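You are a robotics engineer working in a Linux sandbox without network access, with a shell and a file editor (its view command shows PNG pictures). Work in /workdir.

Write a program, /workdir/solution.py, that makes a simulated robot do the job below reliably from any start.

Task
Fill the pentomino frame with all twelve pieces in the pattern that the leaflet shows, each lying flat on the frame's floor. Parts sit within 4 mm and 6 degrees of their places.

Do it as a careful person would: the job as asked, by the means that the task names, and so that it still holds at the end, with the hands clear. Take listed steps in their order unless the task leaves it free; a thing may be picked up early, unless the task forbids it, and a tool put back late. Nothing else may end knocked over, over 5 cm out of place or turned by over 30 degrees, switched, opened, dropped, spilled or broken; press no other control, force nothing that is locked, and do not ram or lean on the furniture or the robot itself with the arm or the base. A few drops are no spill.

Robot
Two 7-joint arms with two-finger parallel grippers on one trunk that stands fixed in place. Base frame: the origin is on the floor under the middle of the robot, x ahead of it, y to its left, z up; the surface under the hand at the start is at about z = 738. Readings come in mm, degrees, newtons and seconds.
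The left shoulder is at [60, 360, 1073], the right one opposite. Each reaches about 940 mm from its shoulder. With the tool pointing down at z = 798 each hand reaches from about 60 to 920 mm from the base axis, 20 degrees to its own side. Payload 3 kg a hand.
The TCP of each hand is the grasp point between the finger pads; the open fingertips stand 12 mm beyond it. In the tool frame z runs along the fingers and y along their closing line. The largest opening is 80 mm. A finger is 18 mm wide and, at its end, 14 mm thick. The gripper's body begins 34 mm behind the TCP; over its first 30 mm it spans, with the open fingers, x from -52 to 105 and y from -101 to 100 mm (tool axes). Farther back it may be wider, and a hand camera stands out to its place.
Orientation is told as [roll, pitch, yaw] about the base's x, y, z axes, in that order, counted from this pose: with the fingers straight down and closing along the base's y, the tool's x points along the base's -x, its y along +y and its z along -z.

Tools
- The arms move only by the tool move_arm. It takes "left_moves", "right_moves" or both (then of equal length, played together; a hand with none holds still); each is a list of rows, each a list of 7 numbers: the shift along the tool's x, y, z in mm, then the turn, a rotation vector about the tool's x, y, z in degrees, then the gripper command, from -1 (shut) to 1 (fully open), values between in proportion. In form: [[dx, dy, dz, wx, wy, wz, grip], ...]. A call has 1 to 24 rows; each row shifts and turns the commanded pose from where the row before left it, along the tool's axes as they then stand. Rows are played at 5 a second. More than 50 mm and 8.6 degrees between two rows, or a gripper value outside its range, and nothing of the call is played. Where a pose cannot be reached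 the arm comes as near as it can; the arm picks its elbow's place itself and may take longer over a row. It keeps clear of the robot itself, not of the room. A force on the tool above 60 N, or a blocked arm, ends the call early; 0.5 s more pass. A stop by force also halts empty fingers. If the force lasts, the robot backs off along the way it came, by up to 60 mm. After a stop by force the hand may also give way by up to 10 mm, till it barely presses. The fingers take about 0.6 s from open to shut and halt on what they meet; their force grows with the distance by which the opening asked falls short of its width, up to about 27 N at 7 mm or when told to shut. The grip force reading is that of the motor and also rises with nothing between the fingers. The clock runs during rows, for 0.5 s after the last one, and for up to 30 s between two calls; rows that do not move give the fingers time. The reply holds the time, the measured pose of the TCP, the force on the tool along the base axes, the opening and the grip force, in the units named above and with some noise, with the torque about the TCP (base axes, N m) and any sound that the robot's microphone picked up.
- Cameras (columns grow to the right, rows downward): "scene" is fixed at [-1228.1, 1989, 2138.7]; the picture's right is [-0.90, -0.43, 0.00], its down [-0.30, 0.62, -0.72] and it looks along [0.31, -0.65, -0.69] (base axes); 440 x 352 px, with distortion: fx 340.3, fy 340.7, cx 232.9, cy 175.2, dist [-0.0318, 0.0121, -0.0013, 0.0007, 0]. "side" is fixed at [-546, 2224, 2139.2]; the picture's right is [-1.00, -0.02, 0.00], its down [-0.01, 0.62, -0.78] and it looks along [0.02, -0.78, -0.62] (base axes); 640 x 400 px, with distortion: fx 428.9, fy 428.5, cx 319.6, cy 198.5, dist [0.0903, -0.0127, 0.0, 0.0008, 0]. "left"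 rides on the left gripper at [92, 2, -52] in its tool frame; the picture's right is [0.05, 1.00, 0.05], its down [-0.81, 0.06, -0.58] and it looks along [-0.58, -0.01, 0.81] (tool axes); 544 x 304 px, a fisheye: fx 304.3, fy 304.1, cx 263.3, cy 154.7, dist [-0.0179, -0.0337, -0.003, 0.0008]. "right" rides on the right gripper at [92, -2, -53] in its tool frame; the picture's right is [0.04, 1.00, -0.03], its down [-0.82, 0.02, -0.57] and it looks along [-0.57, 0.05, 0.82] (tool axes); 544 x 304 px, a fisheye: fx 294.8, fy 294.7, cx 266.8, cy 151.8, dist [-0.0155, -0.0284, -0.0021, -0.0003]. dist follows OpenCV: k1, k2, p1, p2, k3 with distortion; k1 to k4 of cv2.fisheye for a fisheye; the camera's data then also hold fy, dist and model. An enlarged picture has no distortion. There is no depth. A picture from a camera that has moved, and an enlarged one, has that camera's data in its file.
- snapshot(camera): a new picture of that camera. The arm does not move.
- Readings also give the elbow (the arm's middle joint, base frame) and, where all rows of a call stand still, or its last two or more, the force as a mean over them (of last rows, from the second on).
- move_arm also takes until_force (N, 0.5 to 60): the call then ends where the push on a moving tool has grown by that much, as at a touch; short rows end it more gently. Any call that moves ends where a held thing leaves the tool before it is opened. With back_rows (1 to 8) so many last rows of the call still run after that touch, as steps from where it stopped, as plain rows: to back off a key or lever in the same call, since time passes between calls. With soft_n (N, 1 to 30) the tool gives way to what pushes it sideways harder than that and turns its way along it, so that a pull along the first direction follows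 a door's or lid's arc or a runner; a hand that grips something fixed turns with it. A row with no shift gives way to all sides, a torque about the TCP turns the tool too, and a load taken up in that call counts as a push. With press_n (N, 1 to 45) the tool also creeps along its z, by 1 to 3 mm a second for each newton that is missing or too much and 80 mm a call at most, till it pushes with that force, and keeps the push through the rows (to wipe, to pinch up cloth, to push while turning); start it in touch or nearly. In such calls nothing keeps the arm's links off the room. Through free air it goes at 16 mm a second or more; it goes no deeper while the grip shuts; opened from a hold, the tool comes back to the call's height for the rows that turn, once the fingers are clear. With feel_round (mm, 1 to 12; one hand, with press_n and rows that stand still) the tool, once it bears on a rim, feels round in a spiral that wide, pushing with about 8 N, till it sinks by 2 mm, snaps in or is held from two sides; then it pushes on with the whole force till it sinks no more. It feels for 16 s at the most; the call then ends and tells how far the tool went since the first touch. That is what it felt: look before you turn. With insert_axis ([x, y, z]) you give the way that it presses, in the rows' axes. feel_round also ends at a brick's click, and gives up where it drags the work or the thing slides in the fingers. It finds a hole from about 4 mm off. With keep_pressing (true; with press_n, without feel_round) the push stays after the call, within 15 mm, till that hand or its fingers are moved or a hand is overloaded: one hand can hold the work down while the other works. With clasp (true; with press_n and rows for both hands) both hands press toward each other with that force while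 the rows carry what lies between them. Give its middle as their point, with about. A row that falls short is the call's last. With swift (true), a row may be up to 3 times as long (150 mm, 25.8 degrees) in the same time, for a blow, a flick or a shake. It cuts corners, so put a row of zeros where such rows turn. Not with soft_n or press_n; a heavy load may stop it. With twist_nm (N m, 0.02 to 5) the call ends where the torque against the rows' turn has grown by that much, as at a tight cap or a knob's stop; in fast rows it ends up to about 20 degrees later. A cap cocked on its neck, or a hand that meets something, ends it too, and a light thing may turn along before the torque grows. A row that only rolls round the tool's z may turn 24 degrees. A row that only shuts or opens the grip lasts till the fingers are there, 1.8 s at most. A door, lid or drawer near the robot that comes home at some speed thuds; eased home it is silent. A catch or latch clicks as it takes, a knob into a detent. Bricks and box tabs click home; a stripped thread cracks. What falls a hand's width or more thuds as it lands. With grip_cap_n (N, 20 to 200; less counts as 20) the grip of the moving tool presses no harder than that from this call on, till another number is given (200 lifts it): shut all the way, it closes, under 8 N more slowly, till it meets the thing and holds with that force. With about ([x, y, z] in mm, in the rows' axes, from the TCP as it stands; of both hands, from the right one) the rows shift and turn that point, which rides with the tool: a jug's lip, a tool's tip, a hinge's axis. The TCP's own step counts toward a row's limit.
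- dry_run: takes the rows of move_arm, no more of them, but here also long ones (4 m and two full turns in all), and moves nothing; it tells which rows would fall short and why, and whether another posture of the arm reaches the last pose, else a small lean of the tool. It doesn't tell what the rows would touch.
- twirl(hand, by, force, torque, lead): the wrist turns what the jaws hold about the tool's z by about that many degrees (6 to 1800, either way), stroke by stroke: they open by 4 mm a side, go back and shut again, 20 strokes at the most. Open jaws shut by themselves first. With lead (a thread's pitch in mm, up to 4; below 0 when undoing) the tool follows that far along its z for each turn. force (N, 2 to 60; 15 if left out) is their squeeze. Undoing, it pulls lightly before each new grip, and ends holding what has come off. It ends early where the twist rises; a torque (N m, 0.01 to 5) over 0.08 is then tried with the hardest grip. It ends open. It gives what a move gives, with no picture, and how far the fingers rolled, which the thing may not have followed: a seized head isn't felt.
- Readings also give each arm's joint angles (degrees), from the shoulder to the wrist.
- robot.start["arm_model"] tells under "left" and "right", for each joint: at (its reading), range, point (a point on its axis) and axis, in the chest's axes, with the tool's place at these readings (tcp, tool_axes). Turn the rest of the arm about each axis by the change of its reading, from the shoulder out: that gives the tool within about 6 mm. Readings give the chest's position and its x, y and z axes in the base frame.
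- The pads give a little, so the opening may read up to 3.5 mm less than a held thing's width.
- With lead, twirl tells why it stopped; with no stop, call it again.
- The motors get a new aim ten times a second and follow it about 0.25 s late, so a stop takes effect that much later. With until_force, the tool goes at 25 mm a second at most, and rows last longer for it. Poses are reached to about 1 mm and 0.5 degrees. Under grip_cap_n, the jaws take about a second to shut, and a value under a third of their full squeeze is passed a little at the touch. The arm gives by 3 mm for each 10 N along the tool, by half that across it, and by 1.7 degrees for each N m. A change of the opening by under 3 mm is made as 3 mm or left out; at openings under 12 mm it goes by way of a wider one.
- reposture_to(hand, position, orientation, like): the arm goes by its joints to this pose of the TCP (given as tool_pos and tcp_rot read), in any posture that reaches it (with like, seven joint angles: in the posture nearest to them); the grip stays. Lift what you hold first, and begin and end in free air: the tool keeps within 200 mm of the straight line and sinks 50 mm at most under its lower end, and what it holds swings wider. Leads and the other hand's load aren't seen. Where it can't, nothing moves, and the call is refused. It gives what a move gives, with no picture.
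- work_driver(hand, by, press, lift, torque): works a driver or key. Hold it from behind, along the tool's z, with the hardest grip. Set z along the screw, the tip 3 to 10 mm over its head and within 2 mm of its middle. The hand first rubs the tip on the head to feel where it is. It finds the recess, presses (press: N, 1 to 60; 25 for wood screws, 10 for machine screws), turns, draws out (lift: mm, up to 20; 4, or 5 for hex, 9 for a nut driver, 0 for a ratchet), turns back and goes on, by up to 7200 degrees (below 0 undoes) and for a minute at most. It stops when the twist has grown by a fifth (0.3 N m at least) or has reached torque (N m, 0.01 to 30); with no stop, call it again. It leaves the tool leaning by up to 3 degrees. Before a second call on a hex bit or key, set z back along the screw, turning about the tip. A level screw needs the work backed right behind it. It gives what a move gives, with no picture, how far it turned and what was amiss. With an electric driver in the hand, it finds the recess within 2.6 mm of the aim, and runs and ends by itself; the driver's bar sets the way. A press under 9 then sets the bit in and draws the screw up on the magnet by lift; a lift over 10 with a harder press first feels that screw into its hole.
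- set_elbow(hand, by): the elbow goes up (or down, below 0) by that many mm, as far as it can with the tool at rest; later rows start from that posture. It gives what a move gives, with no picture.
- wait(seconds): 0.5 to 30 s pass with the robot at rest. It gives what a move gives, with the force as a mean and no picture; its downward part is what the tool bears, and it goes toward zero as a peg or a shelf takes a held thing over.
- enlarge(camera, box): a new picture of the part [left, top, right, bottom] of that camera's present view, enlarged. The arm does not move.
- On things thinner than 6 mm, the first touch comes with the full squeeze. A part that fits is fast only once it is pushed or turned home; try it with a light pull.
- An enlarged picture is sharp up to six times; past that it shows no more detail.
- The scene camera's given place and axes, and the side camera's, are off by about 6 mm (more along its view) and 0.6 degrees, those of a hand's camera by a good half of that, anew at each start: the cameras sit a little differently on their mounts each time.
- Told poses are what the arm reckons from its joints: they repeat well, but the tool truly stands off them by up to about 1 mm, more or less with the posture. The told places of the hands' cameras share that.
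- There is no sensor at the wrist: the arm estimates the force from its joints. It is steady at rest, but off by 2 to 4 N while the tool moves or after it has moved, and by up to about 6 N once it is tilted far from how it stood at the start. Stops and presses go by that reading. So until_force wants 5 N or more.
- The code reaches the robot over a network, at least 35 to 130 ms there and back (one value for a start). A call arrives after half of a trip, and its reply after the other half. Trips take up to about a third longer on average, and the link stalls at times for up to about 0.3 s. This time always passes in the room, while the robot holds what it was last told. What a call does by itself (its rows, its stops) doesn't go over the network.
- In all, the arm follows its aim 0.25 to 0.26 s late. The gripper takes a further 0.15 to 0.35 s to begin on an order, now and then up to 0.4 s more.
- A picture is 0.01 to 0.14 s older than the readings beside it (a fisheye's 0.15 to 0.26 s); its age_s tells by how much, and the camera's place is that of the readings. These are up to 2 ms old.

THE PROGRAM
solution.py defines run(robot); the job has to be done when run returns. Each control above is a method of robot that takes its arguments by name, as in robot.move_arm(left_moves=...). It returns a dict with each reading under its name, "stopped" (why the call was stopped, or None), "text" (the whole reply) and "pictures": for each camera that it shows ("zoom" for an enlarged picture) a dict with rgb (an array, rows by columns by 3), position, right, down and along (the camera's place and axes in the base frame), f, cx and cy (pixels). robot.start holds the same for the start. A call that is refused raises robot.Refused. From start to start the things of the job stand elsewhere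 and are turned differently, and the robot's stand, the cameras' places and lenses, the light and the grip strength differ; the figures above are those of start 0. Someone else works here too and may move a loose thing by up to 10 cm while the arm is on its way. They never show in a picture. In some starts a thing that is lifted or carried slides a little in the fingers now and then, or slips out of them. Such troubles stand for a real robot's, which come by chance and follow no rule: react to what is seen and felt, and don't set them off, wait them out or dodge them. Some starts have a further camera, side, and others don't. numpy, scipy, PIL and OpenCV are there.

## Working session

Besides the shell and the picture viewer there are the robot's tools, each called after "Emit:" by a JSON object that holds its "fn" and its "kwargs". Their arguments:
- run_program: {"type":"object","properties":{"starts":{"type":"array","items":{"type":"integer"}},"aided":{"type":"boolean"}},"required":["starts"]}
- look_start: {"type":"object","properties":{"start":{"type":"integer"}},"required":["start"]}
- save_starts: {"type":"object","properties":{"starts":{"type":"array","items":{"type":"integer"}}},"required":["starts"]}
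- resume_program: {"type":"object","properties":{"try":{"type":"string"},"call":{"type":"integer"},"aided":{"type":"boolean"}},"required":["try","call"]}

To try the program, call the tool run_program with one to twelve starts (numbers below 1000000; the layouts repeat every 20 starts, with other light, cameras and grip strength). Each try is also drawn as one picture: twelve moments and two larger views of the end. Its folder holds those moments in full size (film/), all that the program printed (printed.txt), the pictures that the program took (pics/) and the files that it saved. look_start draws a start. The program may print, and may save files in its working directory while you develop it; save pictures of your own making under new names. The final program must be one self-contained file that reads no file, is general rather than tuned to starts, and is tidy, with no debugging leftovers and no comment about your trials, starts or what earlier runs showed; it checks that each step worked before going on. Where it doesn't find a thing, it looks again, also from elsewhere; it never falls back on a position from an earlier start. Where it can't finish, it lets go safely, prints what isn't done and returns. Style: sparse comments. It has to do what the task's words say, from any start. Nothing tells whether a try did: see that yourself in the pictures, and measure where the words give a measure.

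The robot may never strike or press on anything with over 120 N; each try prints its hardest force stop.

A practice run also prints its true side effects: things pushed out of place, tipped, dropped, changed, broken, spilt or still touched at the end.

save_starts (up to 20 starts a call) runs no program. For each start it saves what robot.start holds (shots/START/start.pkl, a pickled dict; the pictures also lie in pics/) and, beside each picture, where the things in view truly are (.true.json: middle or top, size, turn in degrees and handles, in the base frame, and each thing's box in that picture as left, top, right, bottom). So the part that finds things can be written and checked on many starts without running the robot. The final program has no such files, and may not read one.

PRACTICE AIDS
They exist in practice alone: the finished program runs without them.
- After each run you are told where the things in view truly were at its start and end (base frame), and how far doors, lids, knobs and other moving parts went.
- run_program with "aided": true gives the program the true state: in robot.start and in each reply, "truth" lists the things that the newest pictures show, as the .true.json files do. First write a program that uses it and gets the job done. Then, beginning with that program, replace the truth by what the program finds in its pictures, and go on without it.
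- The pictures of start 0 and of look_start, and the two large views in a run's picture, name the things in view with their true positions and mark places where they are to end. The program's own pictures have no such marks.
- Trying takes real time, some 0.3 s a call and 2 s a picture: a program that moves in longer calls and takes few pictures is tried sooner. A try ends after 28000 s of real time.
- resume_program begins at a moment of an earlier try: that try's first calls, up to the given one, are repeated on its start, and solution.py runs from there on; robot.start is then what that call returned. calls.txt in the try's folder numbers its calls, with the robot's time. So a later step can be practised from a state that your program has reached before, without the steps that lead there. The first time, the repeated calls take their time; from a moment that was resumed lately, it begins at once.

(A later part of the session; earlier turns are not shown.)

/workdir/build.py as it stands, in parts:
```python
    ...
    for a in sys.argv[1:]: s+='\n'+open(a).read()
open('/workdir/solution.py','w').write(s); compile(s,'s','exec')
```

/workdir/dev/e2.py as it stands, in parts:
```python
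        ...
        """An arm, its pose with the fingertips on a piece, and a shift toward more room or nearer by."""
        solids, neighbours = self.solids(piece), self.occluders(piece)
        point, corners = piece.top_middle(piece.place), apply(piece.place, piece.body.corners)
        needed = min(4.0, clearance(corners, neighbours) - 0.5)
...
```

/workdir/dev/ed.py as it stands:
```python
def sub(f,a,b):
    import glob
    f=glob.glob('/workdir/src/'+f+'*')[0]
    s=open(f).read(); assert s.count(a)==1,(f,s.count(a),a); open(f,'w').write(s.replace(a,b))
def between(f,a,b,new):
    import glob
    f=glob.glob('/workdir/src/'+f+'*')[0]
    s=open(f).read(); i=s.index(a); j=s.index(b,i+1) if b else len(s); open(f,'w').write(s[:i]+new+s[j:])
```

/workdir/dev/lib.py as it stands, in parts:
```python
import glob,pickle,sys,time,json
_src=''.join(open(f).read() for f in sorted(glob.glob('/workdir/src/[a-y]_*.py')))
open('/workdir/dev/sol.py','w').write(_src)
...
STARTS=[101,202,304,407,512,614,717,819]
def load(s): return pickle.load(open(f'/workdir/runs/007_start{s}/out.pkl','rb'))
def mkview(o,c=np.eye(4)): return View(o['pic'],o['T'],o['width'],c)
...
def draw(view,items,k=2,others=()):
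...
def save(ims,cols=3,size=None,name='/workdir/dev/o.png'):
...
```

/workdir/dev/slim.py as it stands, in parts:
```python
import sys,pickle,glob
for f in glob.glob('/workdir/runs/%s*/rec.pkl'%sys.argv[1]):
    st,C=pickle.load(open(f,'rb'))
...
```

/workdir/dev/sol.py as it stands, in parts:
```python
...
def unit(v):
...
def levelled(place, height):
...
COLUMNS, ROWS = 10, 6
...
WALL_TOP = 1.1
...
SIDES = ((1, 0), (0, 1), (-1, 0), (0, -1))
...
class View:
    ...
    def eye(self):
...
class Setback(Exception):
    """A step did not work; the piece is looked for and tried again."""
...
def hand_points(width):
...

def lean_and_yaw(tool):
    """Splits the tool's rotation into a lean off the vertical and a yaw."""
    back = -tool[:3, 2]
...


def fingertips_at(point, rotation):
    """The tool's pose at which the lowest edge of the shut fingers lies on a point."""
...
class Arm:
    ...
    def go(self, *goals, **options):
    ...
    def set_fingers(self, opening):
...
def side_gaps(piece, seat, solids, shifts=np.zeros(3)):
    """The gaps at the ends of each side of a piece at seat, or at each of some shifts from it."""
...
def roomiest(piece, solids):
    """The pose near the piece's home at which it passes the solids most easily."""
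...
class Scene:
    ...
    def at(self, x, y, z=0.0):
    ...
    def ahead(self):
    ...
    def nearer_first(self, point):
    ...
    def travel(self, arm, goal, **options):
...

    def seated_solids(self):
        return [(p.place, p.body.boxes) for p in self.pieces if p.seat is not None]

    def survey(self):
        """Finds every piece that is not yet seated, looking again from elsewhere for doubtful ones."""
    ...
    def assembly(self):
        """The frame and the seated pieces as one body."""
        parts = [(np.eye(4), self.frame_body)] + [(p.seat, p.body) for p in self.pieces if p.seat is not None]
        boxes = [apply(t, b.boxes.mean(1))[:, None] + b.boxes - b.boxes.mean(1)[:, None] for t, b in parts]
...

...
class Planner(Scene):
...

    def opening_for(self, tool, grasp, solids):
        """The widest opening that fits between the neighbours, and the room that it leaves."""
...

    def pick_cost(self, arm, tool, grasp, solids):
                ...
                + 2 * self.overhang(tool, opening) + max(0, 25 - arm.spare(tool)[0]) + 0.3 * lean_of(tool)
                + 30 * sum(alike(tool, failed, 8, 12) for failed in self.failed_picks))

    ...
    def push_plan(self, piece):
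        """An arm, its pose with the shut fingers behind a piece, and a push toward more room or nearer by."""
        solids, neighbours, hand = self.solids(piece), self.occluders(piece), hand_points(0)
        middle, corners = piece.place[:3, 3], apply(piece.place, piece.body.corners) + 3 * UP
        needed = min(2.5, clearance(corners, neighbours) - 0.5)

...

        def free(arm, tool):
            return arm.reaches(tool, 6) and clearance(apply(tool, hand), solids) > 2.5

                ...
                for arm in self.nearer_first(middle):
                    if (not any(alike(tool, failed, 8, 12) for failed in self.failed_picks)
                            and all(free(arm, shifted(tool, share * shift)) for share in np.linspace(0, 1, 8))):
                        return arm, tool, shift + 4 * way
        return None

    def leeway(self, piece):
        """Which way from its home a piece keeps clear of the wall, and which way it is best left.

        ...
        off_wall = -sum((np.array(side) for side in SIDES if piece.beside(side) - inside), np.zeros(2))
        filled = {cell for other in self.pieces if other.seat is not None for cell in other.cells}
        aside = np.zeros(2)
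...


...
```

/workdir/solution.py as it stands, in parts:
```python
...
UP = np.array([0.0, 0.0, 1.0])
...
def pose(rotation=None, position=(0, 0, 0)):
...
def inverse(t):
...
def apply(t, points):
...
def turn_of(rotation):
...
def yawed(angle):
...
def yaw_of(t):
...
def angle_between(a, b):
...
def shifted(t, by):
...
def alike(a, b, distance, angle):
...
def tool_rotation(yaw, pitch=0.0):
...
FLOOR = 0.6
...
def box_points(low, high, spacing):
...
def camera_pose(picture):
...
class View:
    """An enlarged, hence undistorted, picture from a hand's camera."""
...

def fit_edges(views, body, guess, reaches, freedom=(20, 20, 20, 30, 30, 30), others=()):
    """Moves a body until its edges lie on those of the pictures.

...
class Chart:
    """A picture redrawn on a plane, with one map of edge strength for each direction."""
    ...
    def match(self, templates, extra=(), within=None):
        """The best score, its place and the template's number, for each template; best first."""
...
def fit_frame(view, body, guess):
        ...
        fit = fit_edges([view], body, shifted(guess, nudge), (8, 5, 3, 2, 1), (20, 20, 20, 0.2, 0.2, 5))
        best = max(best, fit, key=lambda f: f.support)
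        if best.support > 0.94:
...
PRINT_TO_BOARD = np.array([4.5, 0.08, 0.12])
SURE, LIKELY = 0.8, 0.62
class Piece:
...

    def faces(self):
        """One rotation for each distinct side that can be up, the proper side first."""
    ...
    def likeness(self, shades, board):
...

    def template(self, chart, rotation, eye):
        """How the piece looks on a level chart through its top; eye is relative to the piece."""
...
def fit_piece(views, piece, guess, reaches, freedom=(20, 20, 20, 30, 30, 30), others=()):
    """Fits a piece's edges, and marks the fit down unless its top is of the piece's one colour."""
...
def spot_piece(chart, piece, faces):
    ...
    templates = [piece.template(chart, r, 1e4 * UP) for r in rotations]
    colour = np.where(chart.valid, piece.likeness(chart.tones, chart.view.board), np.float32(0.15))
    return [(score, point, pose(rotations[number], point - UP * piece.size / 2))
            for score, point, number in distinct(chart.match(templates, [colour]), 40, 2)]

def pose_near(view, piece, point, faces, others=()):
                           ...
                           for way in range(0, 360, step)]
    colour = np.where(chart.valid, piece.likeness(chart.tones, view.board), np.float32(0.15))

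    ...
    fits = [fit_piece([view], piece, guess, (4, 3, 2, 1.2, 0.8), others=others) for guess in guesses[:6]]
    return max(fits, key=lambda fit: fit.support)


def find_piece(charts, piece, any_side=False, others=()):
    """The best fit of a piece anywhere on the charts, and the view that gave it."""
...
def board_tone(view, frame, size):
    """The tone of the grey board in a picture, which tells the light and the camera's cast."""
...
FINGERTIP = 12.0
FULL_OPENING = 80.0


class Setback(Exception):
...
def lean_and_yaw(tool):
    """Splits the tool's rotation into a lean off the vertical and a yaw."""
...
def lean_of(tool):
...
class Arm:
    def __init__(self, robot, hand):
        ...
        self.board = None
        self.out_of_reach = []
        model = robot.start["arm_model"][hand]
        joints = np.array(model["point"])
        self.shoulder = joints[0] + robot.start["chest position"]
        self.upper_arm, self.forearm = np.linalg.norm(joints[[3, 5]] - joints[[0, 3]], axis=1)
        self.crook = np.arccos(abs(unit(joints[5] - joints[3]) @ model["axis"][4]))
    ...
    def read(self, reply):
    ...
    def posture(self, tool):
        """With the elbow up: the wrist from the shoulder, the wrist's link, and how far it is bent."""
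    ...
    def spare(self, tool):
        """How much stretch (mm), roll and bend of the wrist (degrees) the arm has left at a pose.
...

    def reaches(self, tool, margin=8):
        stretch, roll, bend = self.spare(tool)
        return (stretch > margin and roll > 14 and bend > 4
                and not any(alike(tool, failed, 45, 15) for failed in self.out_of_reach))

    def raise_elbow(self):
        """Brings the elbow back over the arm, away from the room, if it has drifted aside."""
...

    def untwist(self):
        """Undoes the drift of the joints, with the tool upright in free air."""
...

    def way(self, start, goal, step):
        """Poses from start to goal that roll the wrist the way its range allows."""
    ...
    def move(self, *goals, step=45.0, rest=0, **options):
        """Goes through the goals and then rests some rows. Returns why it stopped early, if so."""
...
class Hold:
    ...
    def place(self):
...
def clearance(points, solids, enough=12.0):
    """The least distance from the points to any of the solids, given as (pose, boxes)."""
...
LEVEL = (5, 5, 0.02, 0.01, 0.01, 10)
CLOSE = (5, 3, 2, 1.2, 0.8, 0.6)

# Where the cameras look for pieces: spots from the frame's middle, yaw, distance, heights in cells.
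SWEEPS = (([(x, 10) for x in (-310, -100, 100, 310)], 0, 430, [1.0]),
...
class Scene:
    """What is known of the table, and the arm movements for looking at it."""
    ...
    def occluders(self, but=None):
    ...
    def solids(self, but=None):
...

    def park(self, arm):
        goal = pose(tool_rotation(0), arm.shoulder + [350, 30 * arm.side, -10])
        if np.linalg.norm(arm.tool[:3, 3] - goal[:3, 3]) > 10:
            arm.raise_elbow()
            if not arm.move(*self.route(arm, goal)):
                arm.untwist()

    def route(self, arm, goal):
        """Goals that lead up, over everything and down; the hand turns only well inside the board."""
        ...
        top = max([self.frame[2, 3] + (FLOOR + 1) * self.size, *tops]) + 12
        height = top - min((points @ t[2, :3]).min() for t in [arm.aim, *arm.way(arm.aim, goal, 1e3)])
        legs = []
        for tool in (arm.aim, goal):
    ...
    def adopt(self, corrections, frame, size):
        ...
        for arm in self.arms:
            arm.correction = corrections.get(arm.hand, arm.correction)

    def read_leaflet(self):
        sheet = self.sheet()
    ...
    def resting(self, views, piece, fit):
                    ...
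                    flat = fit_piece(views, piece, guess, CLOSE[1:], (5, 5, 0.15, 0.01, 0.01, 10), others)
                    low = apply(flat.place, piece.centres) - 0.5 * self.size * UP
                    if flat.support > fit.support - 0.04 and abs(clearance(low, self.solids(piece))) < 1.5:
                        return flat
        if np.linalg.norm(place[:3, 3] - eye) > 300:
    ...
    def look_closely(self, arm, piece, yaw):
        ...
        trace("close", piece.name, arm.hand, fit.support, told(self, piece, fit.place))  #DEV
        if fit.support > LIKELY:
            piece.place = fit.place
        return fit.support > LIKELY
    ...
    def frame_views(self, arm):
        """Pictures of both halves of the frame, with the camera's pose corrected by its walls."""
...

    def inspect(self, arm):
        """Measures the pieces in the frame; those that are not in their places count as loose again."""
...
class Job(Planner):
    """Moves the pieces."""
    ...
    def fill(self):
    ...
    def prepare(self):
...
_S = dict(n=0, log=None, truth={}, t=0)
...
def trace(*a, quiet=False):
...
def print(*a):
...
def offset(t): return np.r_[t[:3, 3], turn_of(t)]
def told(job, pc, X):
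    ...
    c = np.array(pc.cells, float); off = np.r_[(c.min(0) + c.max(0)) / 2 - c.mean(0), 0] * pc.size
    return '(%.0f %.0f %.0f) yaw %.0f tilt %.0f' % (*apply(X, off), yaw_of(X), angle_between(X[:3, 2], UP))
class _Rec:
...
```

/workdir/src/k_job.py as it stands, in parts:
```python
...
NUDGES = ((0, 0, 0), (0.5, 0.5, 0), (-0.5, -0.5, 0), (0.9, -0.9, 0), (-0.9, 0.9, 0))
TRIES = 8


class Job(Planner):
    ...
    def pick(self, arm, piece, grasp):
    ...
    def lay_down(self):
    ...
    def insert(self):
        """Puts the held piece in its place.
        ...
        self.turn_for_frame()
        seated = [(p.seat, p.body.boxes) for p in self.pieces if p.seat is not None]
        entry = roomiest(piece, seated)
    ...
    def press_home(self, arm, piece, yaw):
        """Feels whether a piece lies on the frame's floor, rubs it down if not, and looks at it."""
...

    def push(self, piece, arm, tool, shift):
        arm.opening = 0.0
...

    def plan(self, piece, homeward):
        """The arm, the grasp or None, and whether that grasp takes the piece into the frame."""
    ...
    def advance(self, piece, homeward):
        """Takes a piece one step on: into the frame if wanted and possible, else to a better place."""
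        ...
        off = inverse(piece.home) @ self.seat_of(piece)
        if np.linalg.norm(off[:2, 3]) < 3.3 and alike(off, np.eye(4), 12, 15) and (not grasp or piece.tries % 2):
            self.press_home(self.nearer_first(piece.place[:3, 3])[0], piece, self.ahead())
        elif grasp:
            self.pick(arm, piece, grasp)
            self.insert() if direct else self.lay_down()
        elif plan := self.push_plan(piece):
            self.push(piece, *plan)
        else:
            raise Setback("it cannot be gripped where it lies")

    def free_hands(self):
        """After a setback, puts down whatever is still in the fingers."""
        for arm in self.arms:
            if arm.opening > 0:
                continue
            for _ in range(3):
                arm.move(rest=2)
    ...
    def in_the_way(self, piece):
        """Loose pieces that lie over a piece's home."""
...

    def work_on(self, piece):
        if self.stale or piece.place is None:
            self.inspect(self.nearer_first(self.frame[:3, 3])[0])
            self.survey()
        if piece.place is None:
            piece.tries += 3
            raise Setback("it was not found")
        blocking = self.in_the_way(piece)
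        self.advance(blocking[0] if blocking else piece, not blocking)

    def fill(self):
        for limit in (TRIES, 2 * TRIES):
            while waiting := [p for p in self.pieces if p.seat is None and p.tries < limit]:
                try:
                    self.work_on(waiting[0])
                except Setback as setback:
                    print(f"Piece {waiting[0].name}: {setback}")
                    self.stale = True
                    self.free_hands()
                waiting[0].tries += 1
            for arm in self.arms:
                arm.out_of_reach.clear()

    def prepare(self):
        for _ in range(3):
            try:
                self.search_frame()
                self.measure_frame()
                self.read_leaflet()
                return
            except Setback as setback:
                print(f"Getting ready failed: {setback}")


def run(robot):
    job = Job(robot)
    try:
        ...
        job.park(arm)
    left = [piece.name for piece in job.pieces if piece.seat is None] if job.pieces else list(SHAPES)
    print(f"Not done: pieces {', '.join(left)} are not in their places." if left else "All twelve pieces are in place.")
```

View /workdir/dev/o.png

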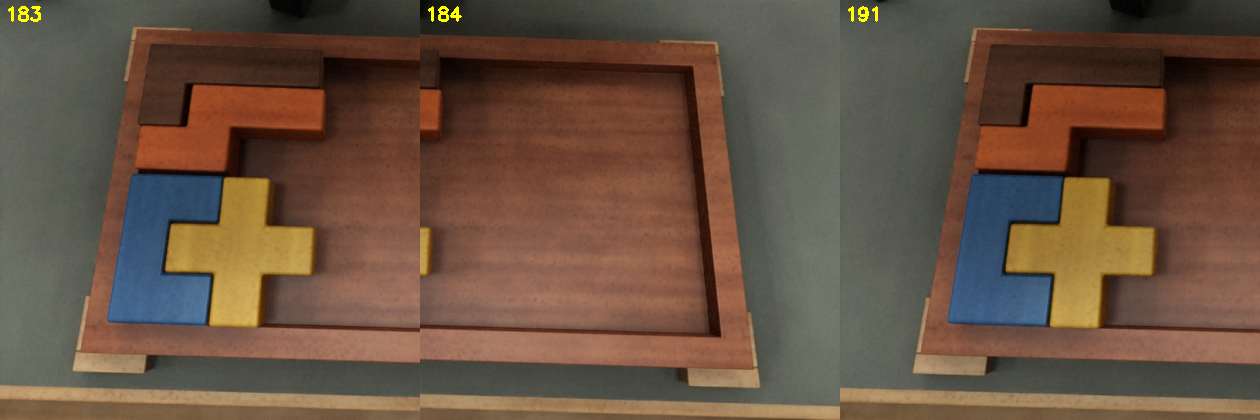

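```bash
cd /workdir/dev && python3 - <<'E'
from ed import *
# ---- arm
between('g_','    def untwist(self):','    def way(self','''    def fold(self):
        """Folds the arm up high by its joints, which also undoes their drift."""
        try:
            self.read(self.robot.reposture_to(hand=self.hand, position=self.folded[:3, 3].tolist(),
                                              orientation=[0, 0, 0], like=FOLDED_JOINTS))
            self.aim = self.tool
        except self.robot.Refused:
            for goal in self.way(self.aim, self.folded, 45)[::-6][::-1]:
                self.raise_elbow()
                self.move(goal)
        trace("fold", self.hand, self.twist, self.elbow, quiet=self.twist < 5)  #DEV

''')
sub('g_','FULL_OPENING = 80.0\n','FULL_OPENING = 80.0\nFOLDED_JOINTS = [0, -35, 0, 105, 0, 110, 0]\n')
sub('g_','''        self.upper_arm, self.forearm =''','''        self.folded = pose(tool_rotation(0), self.shoulder + [307, 0, 308])
        self.upper_arm, self.forearm =''')
sub('g_','''        self.out_of_reach = []
''','''        self.out_of_reach = []
        self.keep_above = 0.0
''')
sub('g_','''    def reaches(self, tool, margin=8):
        stretch, roll, bend = self.spare(tool)
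        return (stretch > margin and roll > 14 and bend > 4
''','''    def underside(self, tool):
        """The height of the wrist's housing, which comes low when the tool leans far."""
        wrist, link, _ = self.posture(tool)
        return self.shoulder[2] + wrist[2] - 130 * abs(np.cross(tool[:3, 2], link)[2]) - 55

    def reaches(self, tool, margin=8):
        stretch, roll, bend = self.spare(tool)
        return (stretch > margin and roll > 14 and bend > 4 and self.underside(tool) > self.keep_above
''')
# ---- scene
between('i_','    def park(self, arm):','    def route(self','''    def park(self, arm):
        if not alike(arm.tool, arm.folded, 15, 5):
            if self.frame is not None and (arm.tool[2, 3] < self.frame[2, 3] + 140 or lean_of(arm.tool) > 20):
                clear = arm.aim[:3, 3] + 0.25 * (arm.folded[:3, 3] - arm.aim[:3, 3])
                arm.move(*self.route(arm, pose(tool_rotation(lean_and_yaw(arm.aim)[1]), clear)))
            arm.fold()

''')
sub('i_','''        height = top - min((points @ t[2, :3]).min() for t in [arm.aim, *arm.way(arm.aim, goal, 1e3)])
''','''        height = top - min(min(*(points @ t[2, :3]), arm.underside(t) - t[2, 3])
                           for t in [arm.aim, *arm.way(arm.aim, goal, 1e3)])
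''')
sub('i_','''            arm.correction = corrections.get(arm.hand, arm.correction)
''','''            arm.correction = corrections.get(arm.hand, arm.correction)
            arm.keep_above = frame[2, 3] + (FLOOR + 1) * size + 12
''')
sub('i_','''                    low = apply(flat.place, piece.centres) - 0.5 * self.size * UP
                    if flat.support > fit.support - 0.04 and abs(clearance(low, self.solids(piece))) < 1.5:
''','''                    low = apply(flat.place, piece.centres) + (4 - 0.5 * self.size) * UP
                    if flat.support > fit.support - 0.04 and abs(clearance(low, self.solids(piece)) - 4) < 1.5:
''')
between('i_','    def inspect(self, arm):',None,'''    def fit_on_floor(self, views, piece):
        """Fits a piece that was seated, searching the farther round its last pose the worse it fits."""
        others = self.occluders(piece)

        def best(guesses, reaches):
            return max((fit_piece(views, piece, guess, reaches, LEVEL, others) for guess in guesses), key=by_support)

        fit = max(best([piece.place], FINE), best([piece.place], CLOSE[1:]), key=by_support)
        if fit.support < 0.85:
            guesses = [shifted(piece.place, shift) for shift in box_points([-2, -2, 0], [2, 2, 0], 1.4)]
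            fit = max(fit, best(guesses, FINE), key=by_support)
        if fit.support < 0.75:
            guesses = [guess for view in views for guess in slid_poses(view, piece)]
            others = others[:1]
            far = best(guesses, CLOSE[1:])
            fit = far if far.support > max(LIKELY, best([fit.place], FINE).support + 0.1) else fit
        return fit

    def inspect(self, arm):
        """Measures the pieces on the frame's floor; those that are not found there count as loose again."""
        seated = [piece for piece in self.pieces if piece.seat is not None]
        views = self.frame_views(arm) if seated else []
        for doubt in (SURE, 0.5):
            for piece in list(seated):
                fit = self.fit_on_floor(views, piece)
                seat = inverse(self.frame) @ fit.place
                trace("  seat", piece.name, fit.support, offset(inverse(piece.home) @ seat)[[0, 1, 5]], quiet=np.abs(offset(inverse(piece.seat) @ seat)).max() < .5 and fit.support > .7)  #DEV
                piece.place, piece.seat = fit.place, seat
                if fit.support > doubt:
                    seated.remove(piece)
        for piece in seated:
            piece.seat, self.stale = None, True
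''')
sub('i_','CLOSE = (5, 3, 2, 1.2, 0.8, 0.6)\n','CLOSE = (5, 3, 2, 1.2, 0.8, 0.6)\nFINE = (1.2, 0.8, 0.5)\n')
sub('c_','''def fit_edges(views''','''def by_support(fit):
    return fit.support


def fit_edges(views''')
sub('f_','''def find_piece(charts''','''def slid_poses(view, piece):
    """Likely poses of a level piece that has been pushed aside a little."""
    chart = Chart(view, pose(None, piece.place[:3, 3] + UP * piece.size / 2), (85, 85), 2.0)
    rotations = [yawed(yaw) @ piece.place[:3, :3] for yaw in range(-30, 31, 6)]
    templates = [piece.template(chart, r, view.eye - piece.place[:3, 3]) for r in rotations]
    return [pose(rotations[number], spot - UP * piece.size / 2)
            for _, spot, number in chart.match(templates, [piece.colour_map(chart)], 34)[:3]]


def find_piece(charts''')
sub('f_','''    def template(self, chart''','''    def colour_map(self, chart):
        return np.where(chart.valid, self.likeness(chart.tones, chart.view.board), np.float32(0.15))

    def template(self, chart''')
sub('f_','''    colour = np.where(chart.valid, piece.likeness(chart.tones, chart.view.board), np.float32(0.15))
''','')
sub('f_','chart.match(templates, [colour]), 40, 2)','chart.match(templates, [piece.colour_map(chart)]), 40, 2)')
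sub('f_','colour = np.where(chart.valid, piece.likeness(chart.tones, view.board), np.float32(0.15))','colour = piece.colour_map(chart)')
sub('f_','''    def faces(self):''','''    def is_home(self):
        return self.seat is not None and alike(self.seat, self.home, 3.1, 4)

    def faces(self):''')
import glob
for f in glob.glob('/workdir/src/[a-y]_*.py'):
    s=open(f).read(); open(f,'w').write(s.replace('key=lambda f: f.support','key=by_support').replace('key=lambda fit: fit.support','key=by_support'))
E
cat > replay.py <<'E'
from lib import *
import importlib.util,io
class Stop(BaseException): pass
def replay(run,n):
    """new-code Job in the state that the run's own program had just before call n"""
    d=glob.glob('/workdir/runs/'+run)[0]; st,C=pickle.load(open(d+'/rec.pkl','rb'))
    spec=importlib.util.spec_from_file_location('old',d+'/solution.py'); old=importlib.util.module_from_spec(spec); spec.loader.exec_module(old)
    old._S['log']=io.StringIO()
    class R:
        start=st; k=0
        class Refused(Exception): pass
        def __getattr__(s,name):
            def f(**kw):
                if R.k==n-1: raise Stop
                assert C[R.k][0]==name,(R.k,name); R.k+=1; return C[R.k-1][2]
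            return f
    j=old.Job(R())
    try: j.prepare(); j.fill()
    except Stop: pass
    job=Job(R()); job.adopt({a.hand:a.correction for a in j.arms},j.frame,j.size); job.leaflet=j.leaflet
    for a,b in zip(job.arms,j.arms): a.tool,a.aim,a.width,a.board,a.opening=b.tool,b.aim,b.width,b.board,b.opening
    for p in j.pieces:
        q=Piece(p.name,p.cells,p.tone+PRINT_TO_BOARD,j.size); q.place,q.seat=p.place,p.seat; job.pieces.append(q)
    def view(k):
        pic=C[k-1][2]['pictures']['zoom']; arm=job.arms[C[k-1][1]['camera']=='right']
        w=[r for _,_,r in C[:k] if 'left_width' in r][-1][arm.hand+'_width']
        v=View(pic,camera_pose(pic)@inverse(arm.mount),w,arm.correction); t=board_tone(v,job.frame,job.size); v.board=arm.board if t is None else t
        return v
    return job,view,C
def _fmt(x): return np.round(x,2) if isinstance(x,(float,np.floating,np.ndarray)) else x
sol.trace=lambda *a,quiet=False:print(*map(_fmt,a))
sol.offset=lambda t:np.r_[t[:3,3],turn_of(t)]
sol.told=lambda job,pc,X:None if X is None else '(%.0f %.0f %.0f) yaw %.0f tilt %.0f'%(*X[:3,3],yaw_of(X),angle_between(X[:3,2],UP))
def feed(job,view,*ks):
    it=iter(ks); job.face=lambda *a,**k:True; job.view=lambda *a:view(next(it))
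E
cat > t1.py <<'E'
from replay import *
for run,n in (('010_start18',189),('010_start2',448)):
    job,view,C=replay(run,n); feed(job,view,n,n+1); t=time.time(); job.inspect(job.arms[0]); print(time.time()-t)
    del job.face,job.view
    for a in job.arms: a.robot=None
    pickle.dump(job,open('job_%s.pkl'%run,'wb'))
E
python3 t1.py
```

```text
reg 0.98 [-0.2   0.04 -0.01 -0.03  0.01  0.  ]
  seat L 0.89 [-0.56  0.63 -0.11]
  seat N 0.95 [-0.91  0.97  0.11]
  seat U 0.98 [-0.32  0.1  -0.35]
  seat X 0.86 [2.47 0.47 1.67]
0.9947693347930908
reg 0.95 [ 0.63 -0.02 -0.31 -0.09  0.03  0.19]
  seat L 0.97 [-0.28  0.61 -0.11]
  seat N 0.88 [18.52 -0.8   0.31]
  seat U 0.21 [ 1.23 -0.77 -0.34]
  seat X 0.79 [15.47 -0.46 -1.3 ]
  seat F 0.7 [18.16 -0.56  0.27]
  seat T 0.72 [17.65  0.47  0.16]
  seat Z 0.86 [17.58 -0.93  0.11]
  seat P 0.5 [2.08 0.7  0.46]
  seat V 0.86 [17.08  1.12  0.11]
  seat W 0.88 [17.25 -0.88 -0.87]
  seat U 0.48 [ 3.68 -0.82 -0.09]
  seat X 0.72 [15.03 -0.73  0.03]
  seat F 1.0 [18.17 -0.57  0.31]
  seat T 0.97 [17.53  0.49  0.23]
  seat P 0.56 [4.32 0.71 0.33]
9.941401243209839
```

```bash
cd /workdir/dev && cat > t2.py <<'E'
from replay import *
ims=[];D={}
for run,n in (('010_start18',189),('010_start2',448)):
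    job,view,C=replay(run,n); feed(job,view,n,n+1); V=job.frame_views(job.arms[0]); del job.face,job.view
    for a in job.arms: a.robot=None
    D[run]=(job,V)
    j2=pickle.load(open('job_%s.pkl'%run,'rb'))
    for v in V[:1 if n==189 else 2]: ims.append(draw(v,[(p.body,p.place) for p in j2.pieces if p.name in 'XUP'],1))
pickle.dump(D,open('insp.pkl','wb'))
save(ims,3,520)
E
python3 t2.py; sed -n '/ close X/,/ close F/p' ../runs/010_start18/log.txt | cut -c1-130
```

```text
reg 0.98 [-0.2   0.04 -0.01 -0.03  0.01  0.  ]
reg 0.95 [ 0.63 -0.02 -0.31 -0.09  0.03  0.19]
143 close X right 0.99 (792 -234 757) yaw -114 tilt 0
145 above 0.97 65.75 [-0.38 -0.40 -0.30 0.10 0.02 -0.12]
148 pick X right -1.36 w 18.16 lean 0.00
150 held 0.97 21.75 [-1.30 0.02 0.57 0.02 -0.07 -0.29] swing -0.29
150 entry [2.21 0.85 0.04] [-0.00 1.00] [0.00 -1.00] yaw 89.71
152 held 0.82 25.75 [2.64 -0.58 -2.73 0.03 1.89 -0.09] swing 1.89
152 lay (512 191 757) yaw -176 tilt 0 lean 2.00
158 untwist right 22.80 0.20
160 close X left 0.98 (513 192 757) yaw -175 tilt 0
162 above 0.97 99.50 [0.11 -0.09 -0.06 0.00 -0.22 -0.16]
165 pick X left -0.99 w 55.59 lean 0.00
167 held 0.98 79.25 [-0.17 -0.38 0.17 0.11 0.22 0.09] swing 0.38
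167 entry [2.21 0.85 0.04] [-0.00 1.00] [0.00 -1.00] yaw -89.91
169 held 0.94 79.25 [0.21 -0.06 -0.30 0.02 0.15 0.17] swing 0.26
170 hover 0.92 302.70 [-0.57 -0.20 0.04 -0.02 -0.04 0.01]
175 lineup 4 room 0.56 gap 0.41 [-0.50 0.35 0.40] depth 7.04
176 lower 12.36 [0.51 0.14 -0.07 0.12]
178 lower 8.64 [0.13 -0.17 0.15 -0.06]
180 held 0.95 52.25 [0.68 0.12 -0.14 0.22 0.07 -0.19] swing 0.10
180 home [-0.63 -0.72 7.73 -0.14 -0.01 0.12]
185 touch 0.05
187    > left hand out of reach, approached as far as the arm can: row 1
187 elbow left [298.20 283.00 1282.90] [286.00 265.10 1288.00] 56.81 [0.20 -0.34 0.19 0.10 -0.10 -0.00]
190 reg 0.98 [-0.20 0.04 -0.01 -0.03 0.01 0.00]
190   seat U 0.98 [-0.32 0.10 -0.35]
190   seat X 0.42 [-0.69 0.38 1.71]
193 close F right 0.95 (730 -436 755) yaw -160 tilt 19
```

View /workdir/dev/o.png

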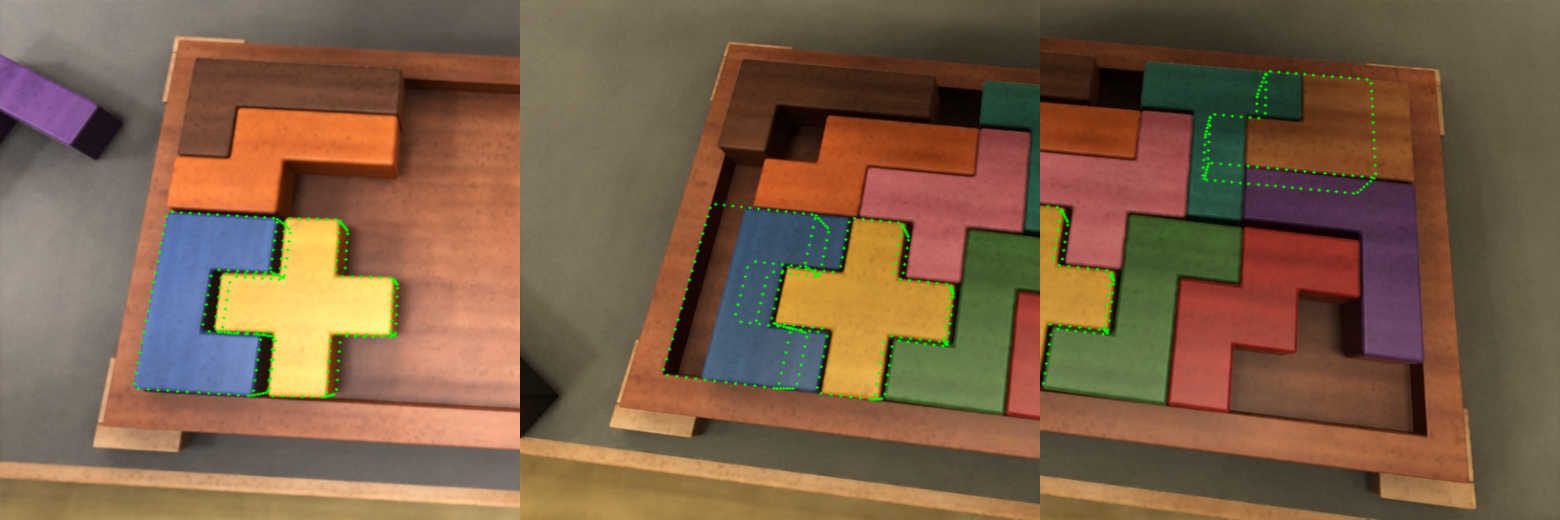

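```bash
cd /workdir/dev && python3 - <<'E'
from ed import *
between('i_','    def fit_on_floor(self',None,'''    def fit_on_floor(self, views, piece):
        """Fits a piece that was seated, searching the farther round its last pose the worse it fits."""
        neighbours = [(inverse(piece.home) @ p.home, p.body.boxes)
                      for p in self.pieces if p.seat is not None and p is not piece]

        def best(guesses, reaches):
            return max((fit_piece(views, piece, guess, reaches, LEVEL,
                                  self.occluders()[:1] + [(guess @ place, boxes) for place, boxes in neighbours])
                        for guess in guesses), key=by_support)

        fit = max(best([piece.place], FINE), best([piece.place], CLOSE[1:]), key=by_support)
        if fit.support < 0.85:
            guesses = [shifted(piece.place, shift) for shift in box_points([-2, -2, 0], [2, 2, 0], 1.4)]
            fit = max(fit, best(guesses, FINE), key=by_support)
        if fit.support < SURE:
            far = best([guess for view in views for guess in slid_poses(view, piece)], CLOSE[1:])
            fit = far if far.support > max(LIKELY, fit.support + 0.05) else fit
        return fit

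    def inspect(self, arm):
        """Measures the pieces on the frame's floor; those that are not found there count as loose again."""
        seated = [piece for piece in self.pieces if piece.seat is not None]
        views = self.frame_views(arm) if seated else []
        for piece, fit in [(piece, self.fit_on_floor(views, piece)) for piece in seated]:
            trace("  seat", piece.name, fit.support, offset(inverse(self.frame @ piece.home) @ fit.place)[[0, 1, 5]], quiet=alike(piece.place, fit.place, .6, .6) and fit.support > .7)  #DEV
            if fit.support > 0.5:
                piece.place, piece.seat = fit.place, inverse(self.frame) @ fit.place
            else:
                piece.seat, self.stale = None, True
''')
E
cat > t1.py <<'E'
from replay import *
for run,(job,V) in pickle.load(open('insp.pkl','rb')).items():
    job.frame_views=lambda a:V; t=time.time(); job.inspect(job.arms[0]); print(time.time()-t)
E
python3 t1.py
```

```text
  seat L 0.89 [-0.56  0.63 -0.11]
  seat N 0.96 [-0.95  0.96  0.13]
  seat U 0.98 [-0.32  0.1  -0.36]
  seat X 0.85 [2.47 0.46 1.7 ]
0.4620704650878906
  seat L 0.97 [-0.28  0.61 -0.11]
  seat N 1.0 [18.56 -0.81  0.26]
  seat U 0.69 [16.09 -0.83  0.15]
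  seat X 1.0 [16.45 -0.74  0.11]
  seat F 0.99 [18.34  0.16 -0.45]
  seat T 0.99 [17.43  0.45  0.06]
  seat Z 0.98 [17.6  -0.9   0.31]
  seat P 0.68 [17.27  6.79 -0.14]
  seat V 0.96 [17.22  0.55 -0.73]
  seat W 0.95 [17.09 -0.92 -0.93]
7.193315267562866
```

```bash
cd /workdir/dev && python3 - <<'E'
from ed import *
between('i_','        def best(guesses, reaches):','    def inspect(self','''        inner = np.array([COLUMNS, ROWS]) / 2 * self.size + 1

        def fitted(guess, reaches):
            corners = apply(inverse(self.frame) @ guess, piece.body.corners)[:, :2]
            into_wall = np.maximum(corners.max(0) - inner, 0) + np.minimum(corners.min(0) + inner, 0)
            guess = shifted(guess, -self.frame[:3, :2] @ into_wall)
            others = self.occluders()[:1] + [(guess @ place, boxes) for place, boxes in neighbours]
            return fit_piece(views, piece, guess, reaches, LEVEL, others)

        fit = max(fitted(piece.place, FINE), fitted(piece.place, CLOSE[1:]), key=by_support)
        if fit.support < SURE:
            far = max((fitted(guess, CLOSE[2:]) for view in views for guess in slid_poses(view, piece)), key=by_support)
            fit = far if far.support > max(LIKELY, fit.support + 0.05) else fit
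        if fit.support < 0.85:
            shifts = box_points([-2, -2, 0], [2, 2, 0], 1.4)
            fit = max(fit, *(fitted(shifted(fit.place, shift), FINE) for shift in shifts), key=by_support)
        return fit

''')
sub('i_','''if p.seat is not None and p is not piece]

        inner''','''if p.seat is not None and p is not piece]
        inner''')
E
python3 t1.py
```

```text
  seat L 0.89 [-0.56  0.63 -0.11]
  seat N 0.96 [-0.95  0.96  0.13]
  seat U 0.98 [-0.32  0.1  -0.36]
  seat X 0.85 [2.47 0.46 1.7 ]
0.3943769931793213
  seat L 0.97 [-0.28  0.61 -0.11]
  seat N 0.55 [ 0.54  1.07 -3.14]
  seat U 0.69 [16.08 -0.14  0.22]
  seat X 0.98 [16.55 -0.7   1.03]
  seat F 0.91 [17.93  0.67  1.  ]
  seat T 0.99 [17.44  0.45  0.05]
  seat Z 0.92 [17.57 -0.92  0.23]
  seat P 0.94 [17.22  0.75  0.24]
  seat V 0.94 [17.22  0.55 -0.73]
  seat W 0.95 [17.09 -0.92 -0.93]
4.099480867385864
```

```bash
cd /workdir/dev && python3 - <<'E'
from ed import *
sub('i_','far = max((fitted(guess, CLOSE[2:])','far = max((fitted(guess, CLOSE[1:])')
sub('f_','for yaw in range(-30, 31, 6)]','for yaw in range(-28, 29, 4)]')
sub('f_','[piece.colour_map(chart)], 34)[:3]]','[piece.colour_map(chart)], 34)[:4]]')
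sub('i_','''            if fit.support > 0.5:
                piece.place, piece.seat''','''            if fit.support > LIKELY:
                piece.place, piece.seat''')
E
python3 t1.py | tail -11
cat > t3.py <<'E'
from replay import *
for run in sys.argv[1:]:
    d=glob.glob('/workdir/runs/'+run)[0]; st,C=pickle.load(open(d+'/rec.pkl','rb'))
    spec=importlib.util.spec_from_file_location('old',d+'/solution.py'); old=importlib.util.module_from_spec(spec); spec.loader.exec_module(old)
    old._S['log']=io.StringIO(); out=[]
    class R:
        start=st; k=0
        class Refused(Exception): pass
        def __getattr__(s,name):
            def f(**kw):
                if R.k>=min(len(C),520): raise Stop
                R.k+=1; return C[R.k-1][2]
            return f
    j=old.Job(R()); fv=j.frame_views
    def hook(arm):
        V=fv(arm)
        for p in j.pieces:
            if p.seat is not None:
                p.colour_map=lambda c,p=p:Piece.colour_map(p,c)
                f=Scene.fit_on_floor(j,V,p); out.append((f.support,R.k,p.name,sol.offset(inverse(j.frame@p.home)@f.place)[[0,1,5]]))
        return V
    j.frame_views=hook
    try: j.prepare(); j.fill()
    except Stop: pass
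    print(run,len(out),'max off',np.abs([o[3] for o in out]).max(0))
    for o in sorted(out,key=lambda o:o[0])[:3]: print('  %.2f'%o[0],*o[1:])
E
(python3 t3.py 010_start4 010_start12 010_start13 > a.txt &  python3 t3.py 010_start17 010_start18 > b.txt; wait); cat a.txt b.txt
```

```text
  seat L 0.97 [-0.28  0.61 -0.11]
  seat N 1.0 [18.56 -0.81  0.26]
  seat U 0.7 [16.08 -0.13  0.24]
  seat X 1.0 [16.46 -0.74  0.11]
  seat F 0.99 [18.34  0.16 -0.45]
  seat T 0.99 [17.44  0.45  0.06]
  seat Z 0.92 [17.57 -0.92  0.2 ]
  seat P 0.94 [17.22  0.75  0.24]
  seat V 0.94 [17.22  0.56 -0.72]
  seat W 0.95 [17.09 -0.92 -0.93]
5.069075107574463
010_start4 87 max off [1.83 1.25 1.02]
  0.86 512 V [-0.39  0.72  0.13]
  0.88 411 V [ 1.71  1.05 -0.18]
  0.89 71 L [1.27 0.4  0.16]
010_start12 112 max off [2.03 0.96 1.27]
  0.88 322 Z [-1.23 -0.69  0.43]
  0.88 471 T [-0.26  0.72  0.11]
  0.88 513 T [-0.31  0.68  0.15]
010_start13 79 max off [2.49 1.84 1.49]
  0.82 346 Z [-1.56  0.79 -0.15]
  0.83 443 Z [-1.35  1.31 -1.39]
  0.85 289 T [-0.14  0.72 -0.28]
010_start17 121 max off [1.72 1.51 0.7 ]
  0.86 518 N [-0.43  1.13  0.07]
  0.87 480 W [-1.39  0.22 -0.52]
  0.88 518 W [-1.37  0.21 -0.46]
010_start18 78 max off [2.47 1.89 1.7 ]
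  0.85 437 Z [-1.45 -0.52  0.54]
  0.85 190 X [2.47 0.46 1.7 ]
  0.88 407 V [0.94 1.89 0.1 ]
```

```bash
cd /workdir && python3 - <<'E'
import glob,collections
R=collections.defaultdict(list)
for f in glob.glob('runs/009_*/log.txt')+glob.glob('runs/010_*/log.txt'):
    nm=None
    for l in open(f):
        w=l.split()
        if len(w)>2 and w[1]=='pick': nm=w[2]
        if len(w)>2 and w[1]=='lineup': R[nm].append('%s/%s(%s)'%(w[4],w[6],w[2]))
for k in 'LNUXFTZPVWIY': print(k,*R[k][:11])
E
```

```text
L 10.00/10.00(0) 10.00/10.00(0) 10.00/10.00(0) 10.00/10.00(0) 10.00/10.00(0) 10.00/10.00(0) 10.00/10.00(0) 10.00/10.00(0) 10.00/10.00(0)
N 2.22/2.30(0) 2.13/1.92(0) 2.13/1.97(0) 2.24/1.87(0) 2.26/2.39(0) 2.08/2.12(0) 2.25/2.23(0) 2.21/1.50(0) 2.25/2.61(0)
U 2.58/2.93(0) 2.17/2.96(0) 2.57/2.22(0) 2.64/2.90(0) 2.33/2.83(0) 2.54/2.41(0) 2.62/2.49(0) 2.59/2.55(0) 2.50/2.83(0)
X 0.57/0.48(0) 0.58/0.44(1) 0.57/0.57(2) 0.57/0.56(1) 0.56/0.41(4) 0.57/0.51(0) 0.58/0.55(1) 0.56/0.43(1) 0.59/0.52(1)
F 1.14/0.95(0) 1.07/1.09(2) 1.35/1.39(0) 0.62/0.56(0) 1.24/1.10(0) 1.07/0.87(2) 1.33/1.02(0) 0.68/0.72(1)
T 2.12/2.08(0) 2.15/1.37(0) 2.26/2.27(0) 2.29/2.18(0) 2.31/2.47(0) 2.25/2.63(0) 2.09/2.30(0) 2.20/2.16(0) 2.21/2.18(0)
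Z 2.25/2.47(0) 2.31/1.95(0) 2.25/1.94(0) 2.29/2.33(0) 2.18/2.47(0) 2.26/1.84(0) 2.16/2.23(0) 2.15/1.95(0)
P 2.28/2.13(0) 2.17/2.07(0) 2.32/2.20(0) 2.16/1.86(0) 2.30/2.73(0) 2.35/2.38(0) 2.27/1.47(0) 2.32/2.42(0)
V 2.36/1.97(0) 2.34/1.98(0) 2.43/2.59(0) 2.20/1.90(0) 2.13/2.60(0) 2.18/2.22(0) 2.25/2.51(0) 2.14/2.32(0)
W 1.56/0.96(0) 1.43/1.29(0) 0.91/0.89(0) 1.09/0.97(0) 0.58/0.74(1) 2.39/1.97(0) 1.52/1.29(0) 1.88/1.76(0) 2.36/2.15(0) 1.16/0.98(3) 1.85/1.43(0)
I 2.29/2.18(0) 2.39/2.35(0) 2.42/1.87(0) 2.36/2.34(0) 2.32/1.88(0) 2.83/3.16(0) 1.83/2.43(0) 3.23/3.60(0) 1.43/1.77(0) 2.32/2.16(0) 2.29/2.56(0)
Y 1.22/1.21(4) 0.51/0.29(2) 0.02/-0.00(3) 0.05/0.10(0) 2.05/1.46(0) 0.80/0.67(0) 0.60/0.60(0) 1.15/1.06(0)
```

```bash
cd /workdir/dev && python3 - <<'E'
from ed import *
sub('j_','''    def leeway(self, piece):''','''    def shove_plan(self, astray):
        """A push, as above, that takes a piece on the frame's floor homeward, if need be by way of others."""
        solids, options = self.solids(), []
        wanted = unit((astray.home - astray.seat)[:3, 3])
        for piece in self.seated():
            for centre, side in itertools.product(piece.centres, SIDES):
                face, face_at_home = (apply(t, centre + np.r_[side, 0] * self.size / 2) for t in (piece.seat, piece.home))
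                inward = -piece.seat[:3, :2] @ side
                depth = (face_at_home - face) @ inward
                aside = abs(np.cross(astray.seat[:3, 3] - face, inward)[2])
                if depth > 0.8 and (piece is astray or inward @ wanted > 0.3):
                    options.append((depth * (1.5 + inward @ wanted) - 0.04 * aside, face, inward, min(depth, 10)))
        for _, face, inward, depth in sorted(options, key=lambda option: -option[0]):
            tips, way = self.at(*(face - 13 * inward)[:2], WALL_TOP * self.size + 2.5), self.frame[:3, :3] @ inward
            for half_turn, arm in itertools.product((0, 180), self.nearer_first(tips)):
                tool = fingertips_at(tips, tool_rotation(np.degrees(np.arctan2(way[1], way[0])) + half_turn))
                if arm.reaches(tool, 20) and not self.tried(tool) and clearance(apply(tool, SHUT_HAND), solids) > 2:
                    return arm, tool, (4.3 + depth) * way
        return None

    def crowding(self, piece, needed):
        """The seated piece that reaches farthest into a piece's gap, if that leaves less room than needed."""
        solids = [(p.seat, p.body.boxes) for p in self.seated()]
        if side_gaps(piece, roomiest(piece, solids), solids).min() > needed:
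            return None
        return self.seated()[np.argmin([side_gaps(piece, piece.home, [solid]).min() for solid in solids])]

    def leeway(self, piece):''')
sub('j_','''    def opening_for(self''','''    def tried(self, tool):
        return sum(alike(tool, earlier, 8, 12) for earlier in self.failed_picks)

    def opening_for(self''')
sub('j_','30 * sum(alike(tool, failed, 8, 12) for failed in self.failed_picks))','30 * self.tried(tool))')
sub('j_','''                    if (not any(alike(tool, failed, 8, 12) for failed in self.failed_picks)
                            and all(free(arm, shifted(tool, share * shift)) for share in np.linspace(0, 1, 8))):
''','''                    if not self.tried(tool) and all(free(arm, shifted(tool, k / 7 * shift)) for k in range(8)):
''')
sub('j_','solids, neighbours, hand = self.solids(piece), self.occluders(piece), hand_points(0)\n','solids, neighbours = self.solids(piece), self.occluders(piece)\n')
sub('j_','arm.reaches(tool, 6) and clearance(apply(tool, hand), solids)','arm.reaches(tool, 6) and clearance(apply(tool, SHUT_HAND), solids)')
sub('j_','{cell for other in self.pieces if other.seat is not None for cell in other.cells}','{cell for other in self.seated() for cell in other.cells}')
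sub('g_','''def lean_and_yaw(tool):''','''SHUT_HAND = hand_points(0)


def lean_and_yaw(tool):''')
sub('i_','''    def seated_solids(self):
        return [(p.place, p.body.boxes) for p in self.pieces if p.seat is not None]
''','''    def seated(self):
        return [piece for piece in self.pieces if piece.seat is not None]

    def seated_solids(self):
        return [(p.place, p.body.boxes) for p in self.seated()]
''')
sub('i_','[(p.seat, p.body) for p in self.pieces if p.seat is not None]','[(p.seat, p.body) for p in self.seated()]')
sub('i_','''p.body.boxes)
                      for p in self.pieces if p.seat is not None and p is not piece]''','''p.body.boxes) for p in self.seated() if p is not piece]''')
sub('i_','''        seated = [piece for piece in self.pieces if piece.seat is not None]
        views = self.frame_views(arm) if seated else []
        for piece, fit in [(piece, self.fit_on_floor(views, piece)) for piece in seated]:
''','''        views = self.frame_views(arm) if self.seated() else []
        for piece, fit in [(piece, self.fit_on_floor(views, piece)) for piece in self.seated()]:
''')
sub('k_','seated = [(p.seat, p.body.boxes) for p in self.pieces if p.seat is not None]','seated = [(p.seat, p.body.boxes) for p in self.seated()]')
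between('k_','    def push(self','    def plan(self','''    def push(self, arm, tool, shift, force=10):
        """Pushes sideways with the shut fingers. Returns how far they went."""
        arm.opening = 0.0
        self.travel(arm, shifted(tool, 25 * UP), rest=1)
        arm.set_fingers(0)
        self.failed_picks.append(tool)
        trace("push", arm.hand, tool[:3, 3], shift, "lean", lean_of(tool))  #DEV
        arm.go(tool, step=5, until_force=8)
        arm.move(shifted(tool, shift), step=5, until_force=force)
        gone = arm.tool[:3, 3] - tool[:3, 3]
        clear = shifted(arm.aim, -4 * unit(shift))
        arm.move(clear, shifted(clear, 25 * UP), step=12)
        return gone

''')
between('k_','        if np.linalg.norm(off[:2, 3]) < 3.3','    def free_hands','''        if np.linalg.norm(off[:2, 3]) < 3.3 and alike(off, np.eye(4), 12, 15) and (not grasp or piece.tries % 2):
            self.press_home(self.nearer_first(piece.place[:3, 3])[0], piece, self.ahead())
        elif direct:
            self.pick(arm, piece, grasp)
            self.insert()
        elif grasp:
            self.pick(arm, piece, grasp)
            self.lay_down()
        elif alike(off, levelled(off, 0), 2, 3) and alike(off, np.eye(4), 30, 28):
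            piece.seat = piece.home @ levelled(off, 0)
        elif plan := self.push_plan(piece):
            piece.place = shifted(piece.place, self.push(*plan) * [0.8, 0.8, 0])
        else:
            raise Setback("it cannot be gripped where it lies")

''')
between('k_','    def work_on(self','    def prepare','''    def work_on(self, piece):
        if self.stale or piece.place is None:
            self.inspect(self.nearer_first(self.frame[:3, 3])[0])
            self.survey()
        if piece.is_home():
            return
        astray = [p for p in self.seated() if not p.is_home()]
        if piece.seat is None and not astray:
            astray = [self.crowding(piece, 0.3 if piece.tries > 2 else -0.1)]
        for other in filter(None, astray):
            if plan := self.shove_plan(other):
                self.push(*plan, force=15)
                return self.inspect(plan[0])
        piece.seat = None
        if piece.place is None:
            piece.tries += 3
            raise Setback("it was not found")
        blocking = self.in_the_way(piece)
        self.advance(blocking[0] if blocking else piece, not blocking)

    def fill(self):
        setbacks = 0
        for limit in (TRIES, 2 * TRIES):
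            while setbacks < SETBACKS and (waiting := [p for p in self.pieces if not p.is_home() and p.tries < limit]):
                try:
                    self.work_on(waiting[0])
                except Setback as setback:
                    print(f"Piece {waiting[0].name}: {setback}")
                    setbacks += 1
                    self.stale = True
                    self.free_hands()
                waiting[0].tries += 1
            for arm in self.arms:
                arm.out_of_reach.clear()

''')
sub('k_','TRIES = 8\n','TRIES = 8\nSETBACKS = 36\n')
sub('k_','for piece in job.pieces if piece.seat is None]','for piece in job.pieces if not piece.is_home()]')
E
grep -n "piece.seat = piece.home @" ../src/k_job.py; python3 plan.py $(seq 0 19); python3 sim.py given 0 4
```

```text
231:            piece.seat = piece.home @ levelled(off, 0)
0 FAIL L(u-164 v211 t0 d734 drag [-37.    64.09   0.  ] lean0) W(u411 v-59 t17 d515 lean7) 2s
1 1s
2 N(u-188 v177 t0 d806 lean10) F(u414 v47 t18 d577 lean26) FAIL I(u-27 v227 t0 d862 drag [-37.   -64.09   0.  ] lean36) 8s
3 P(u-279 v155 t0 d793 lean10) W(u-141 v167 t0 d807 lean10) 1s
4 FAIL Z(u-142 v197 t0 d861 drag [-37.    64.09   0.  ] lean36) Y(u328 v-107 t16 d450 lean18) 4s
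5 1s
6 1s
7 1s
8 1s
9 V(u-134 v167 t0 d827 lean10) 1s
10 1s
11 U(u-51 v196 t0 d846 lean32) Z(u-211 v186 t0 d829 lean20) Y(u271 v-120 t12 d451 lean2) 2s
12 X(u-233 v204 t0 d856 lean32) I(u-41 v154 t0 d809 lean20) 2s
13 FAIL I(u-53 v212 t0 d808 drag [-71.48  19.15   0.  ] lean15) 2s
14 Z(u-159 v174 t0 d837 lean20) 1s
15 L(u-156 v198 t0 d792 lean20) F(u410 v119 t20 d701 lean19) I(u-46 v175 t0 d815 lean10) 2s
16 T(u200 v210 t0 d803 lean20) V(u-3 v188 t0 d840 lean20) 2s
17 F(u411 v56 t21 d574 lean28) Z(u-184 v181 t0 d845 lean20) I(u-77 v158 t0 d828 lean20) 2s
18 F(u404 v119 t19 d672 lean26) T(u-164 v192 t0 d735 lean0) 2s
19 U(u-326 v-105 t26 d500 lean6) 1s
0 0 L u-164 v211 d734 f0 ok push(-37 64 l0) 2s
1 2 I u-27 v227 d862 f0 ok push(-37 -64 l36) stop(32>32,res0,f0) 9s
2 4 Z u-142 v197 d861 f0 ok push(-37 64 l36) stop(10>10,res0,f0) 5s
3 13 I u-53 v212 d808 f0 ok push(-71 19 l15) 1s
4 of 4
```

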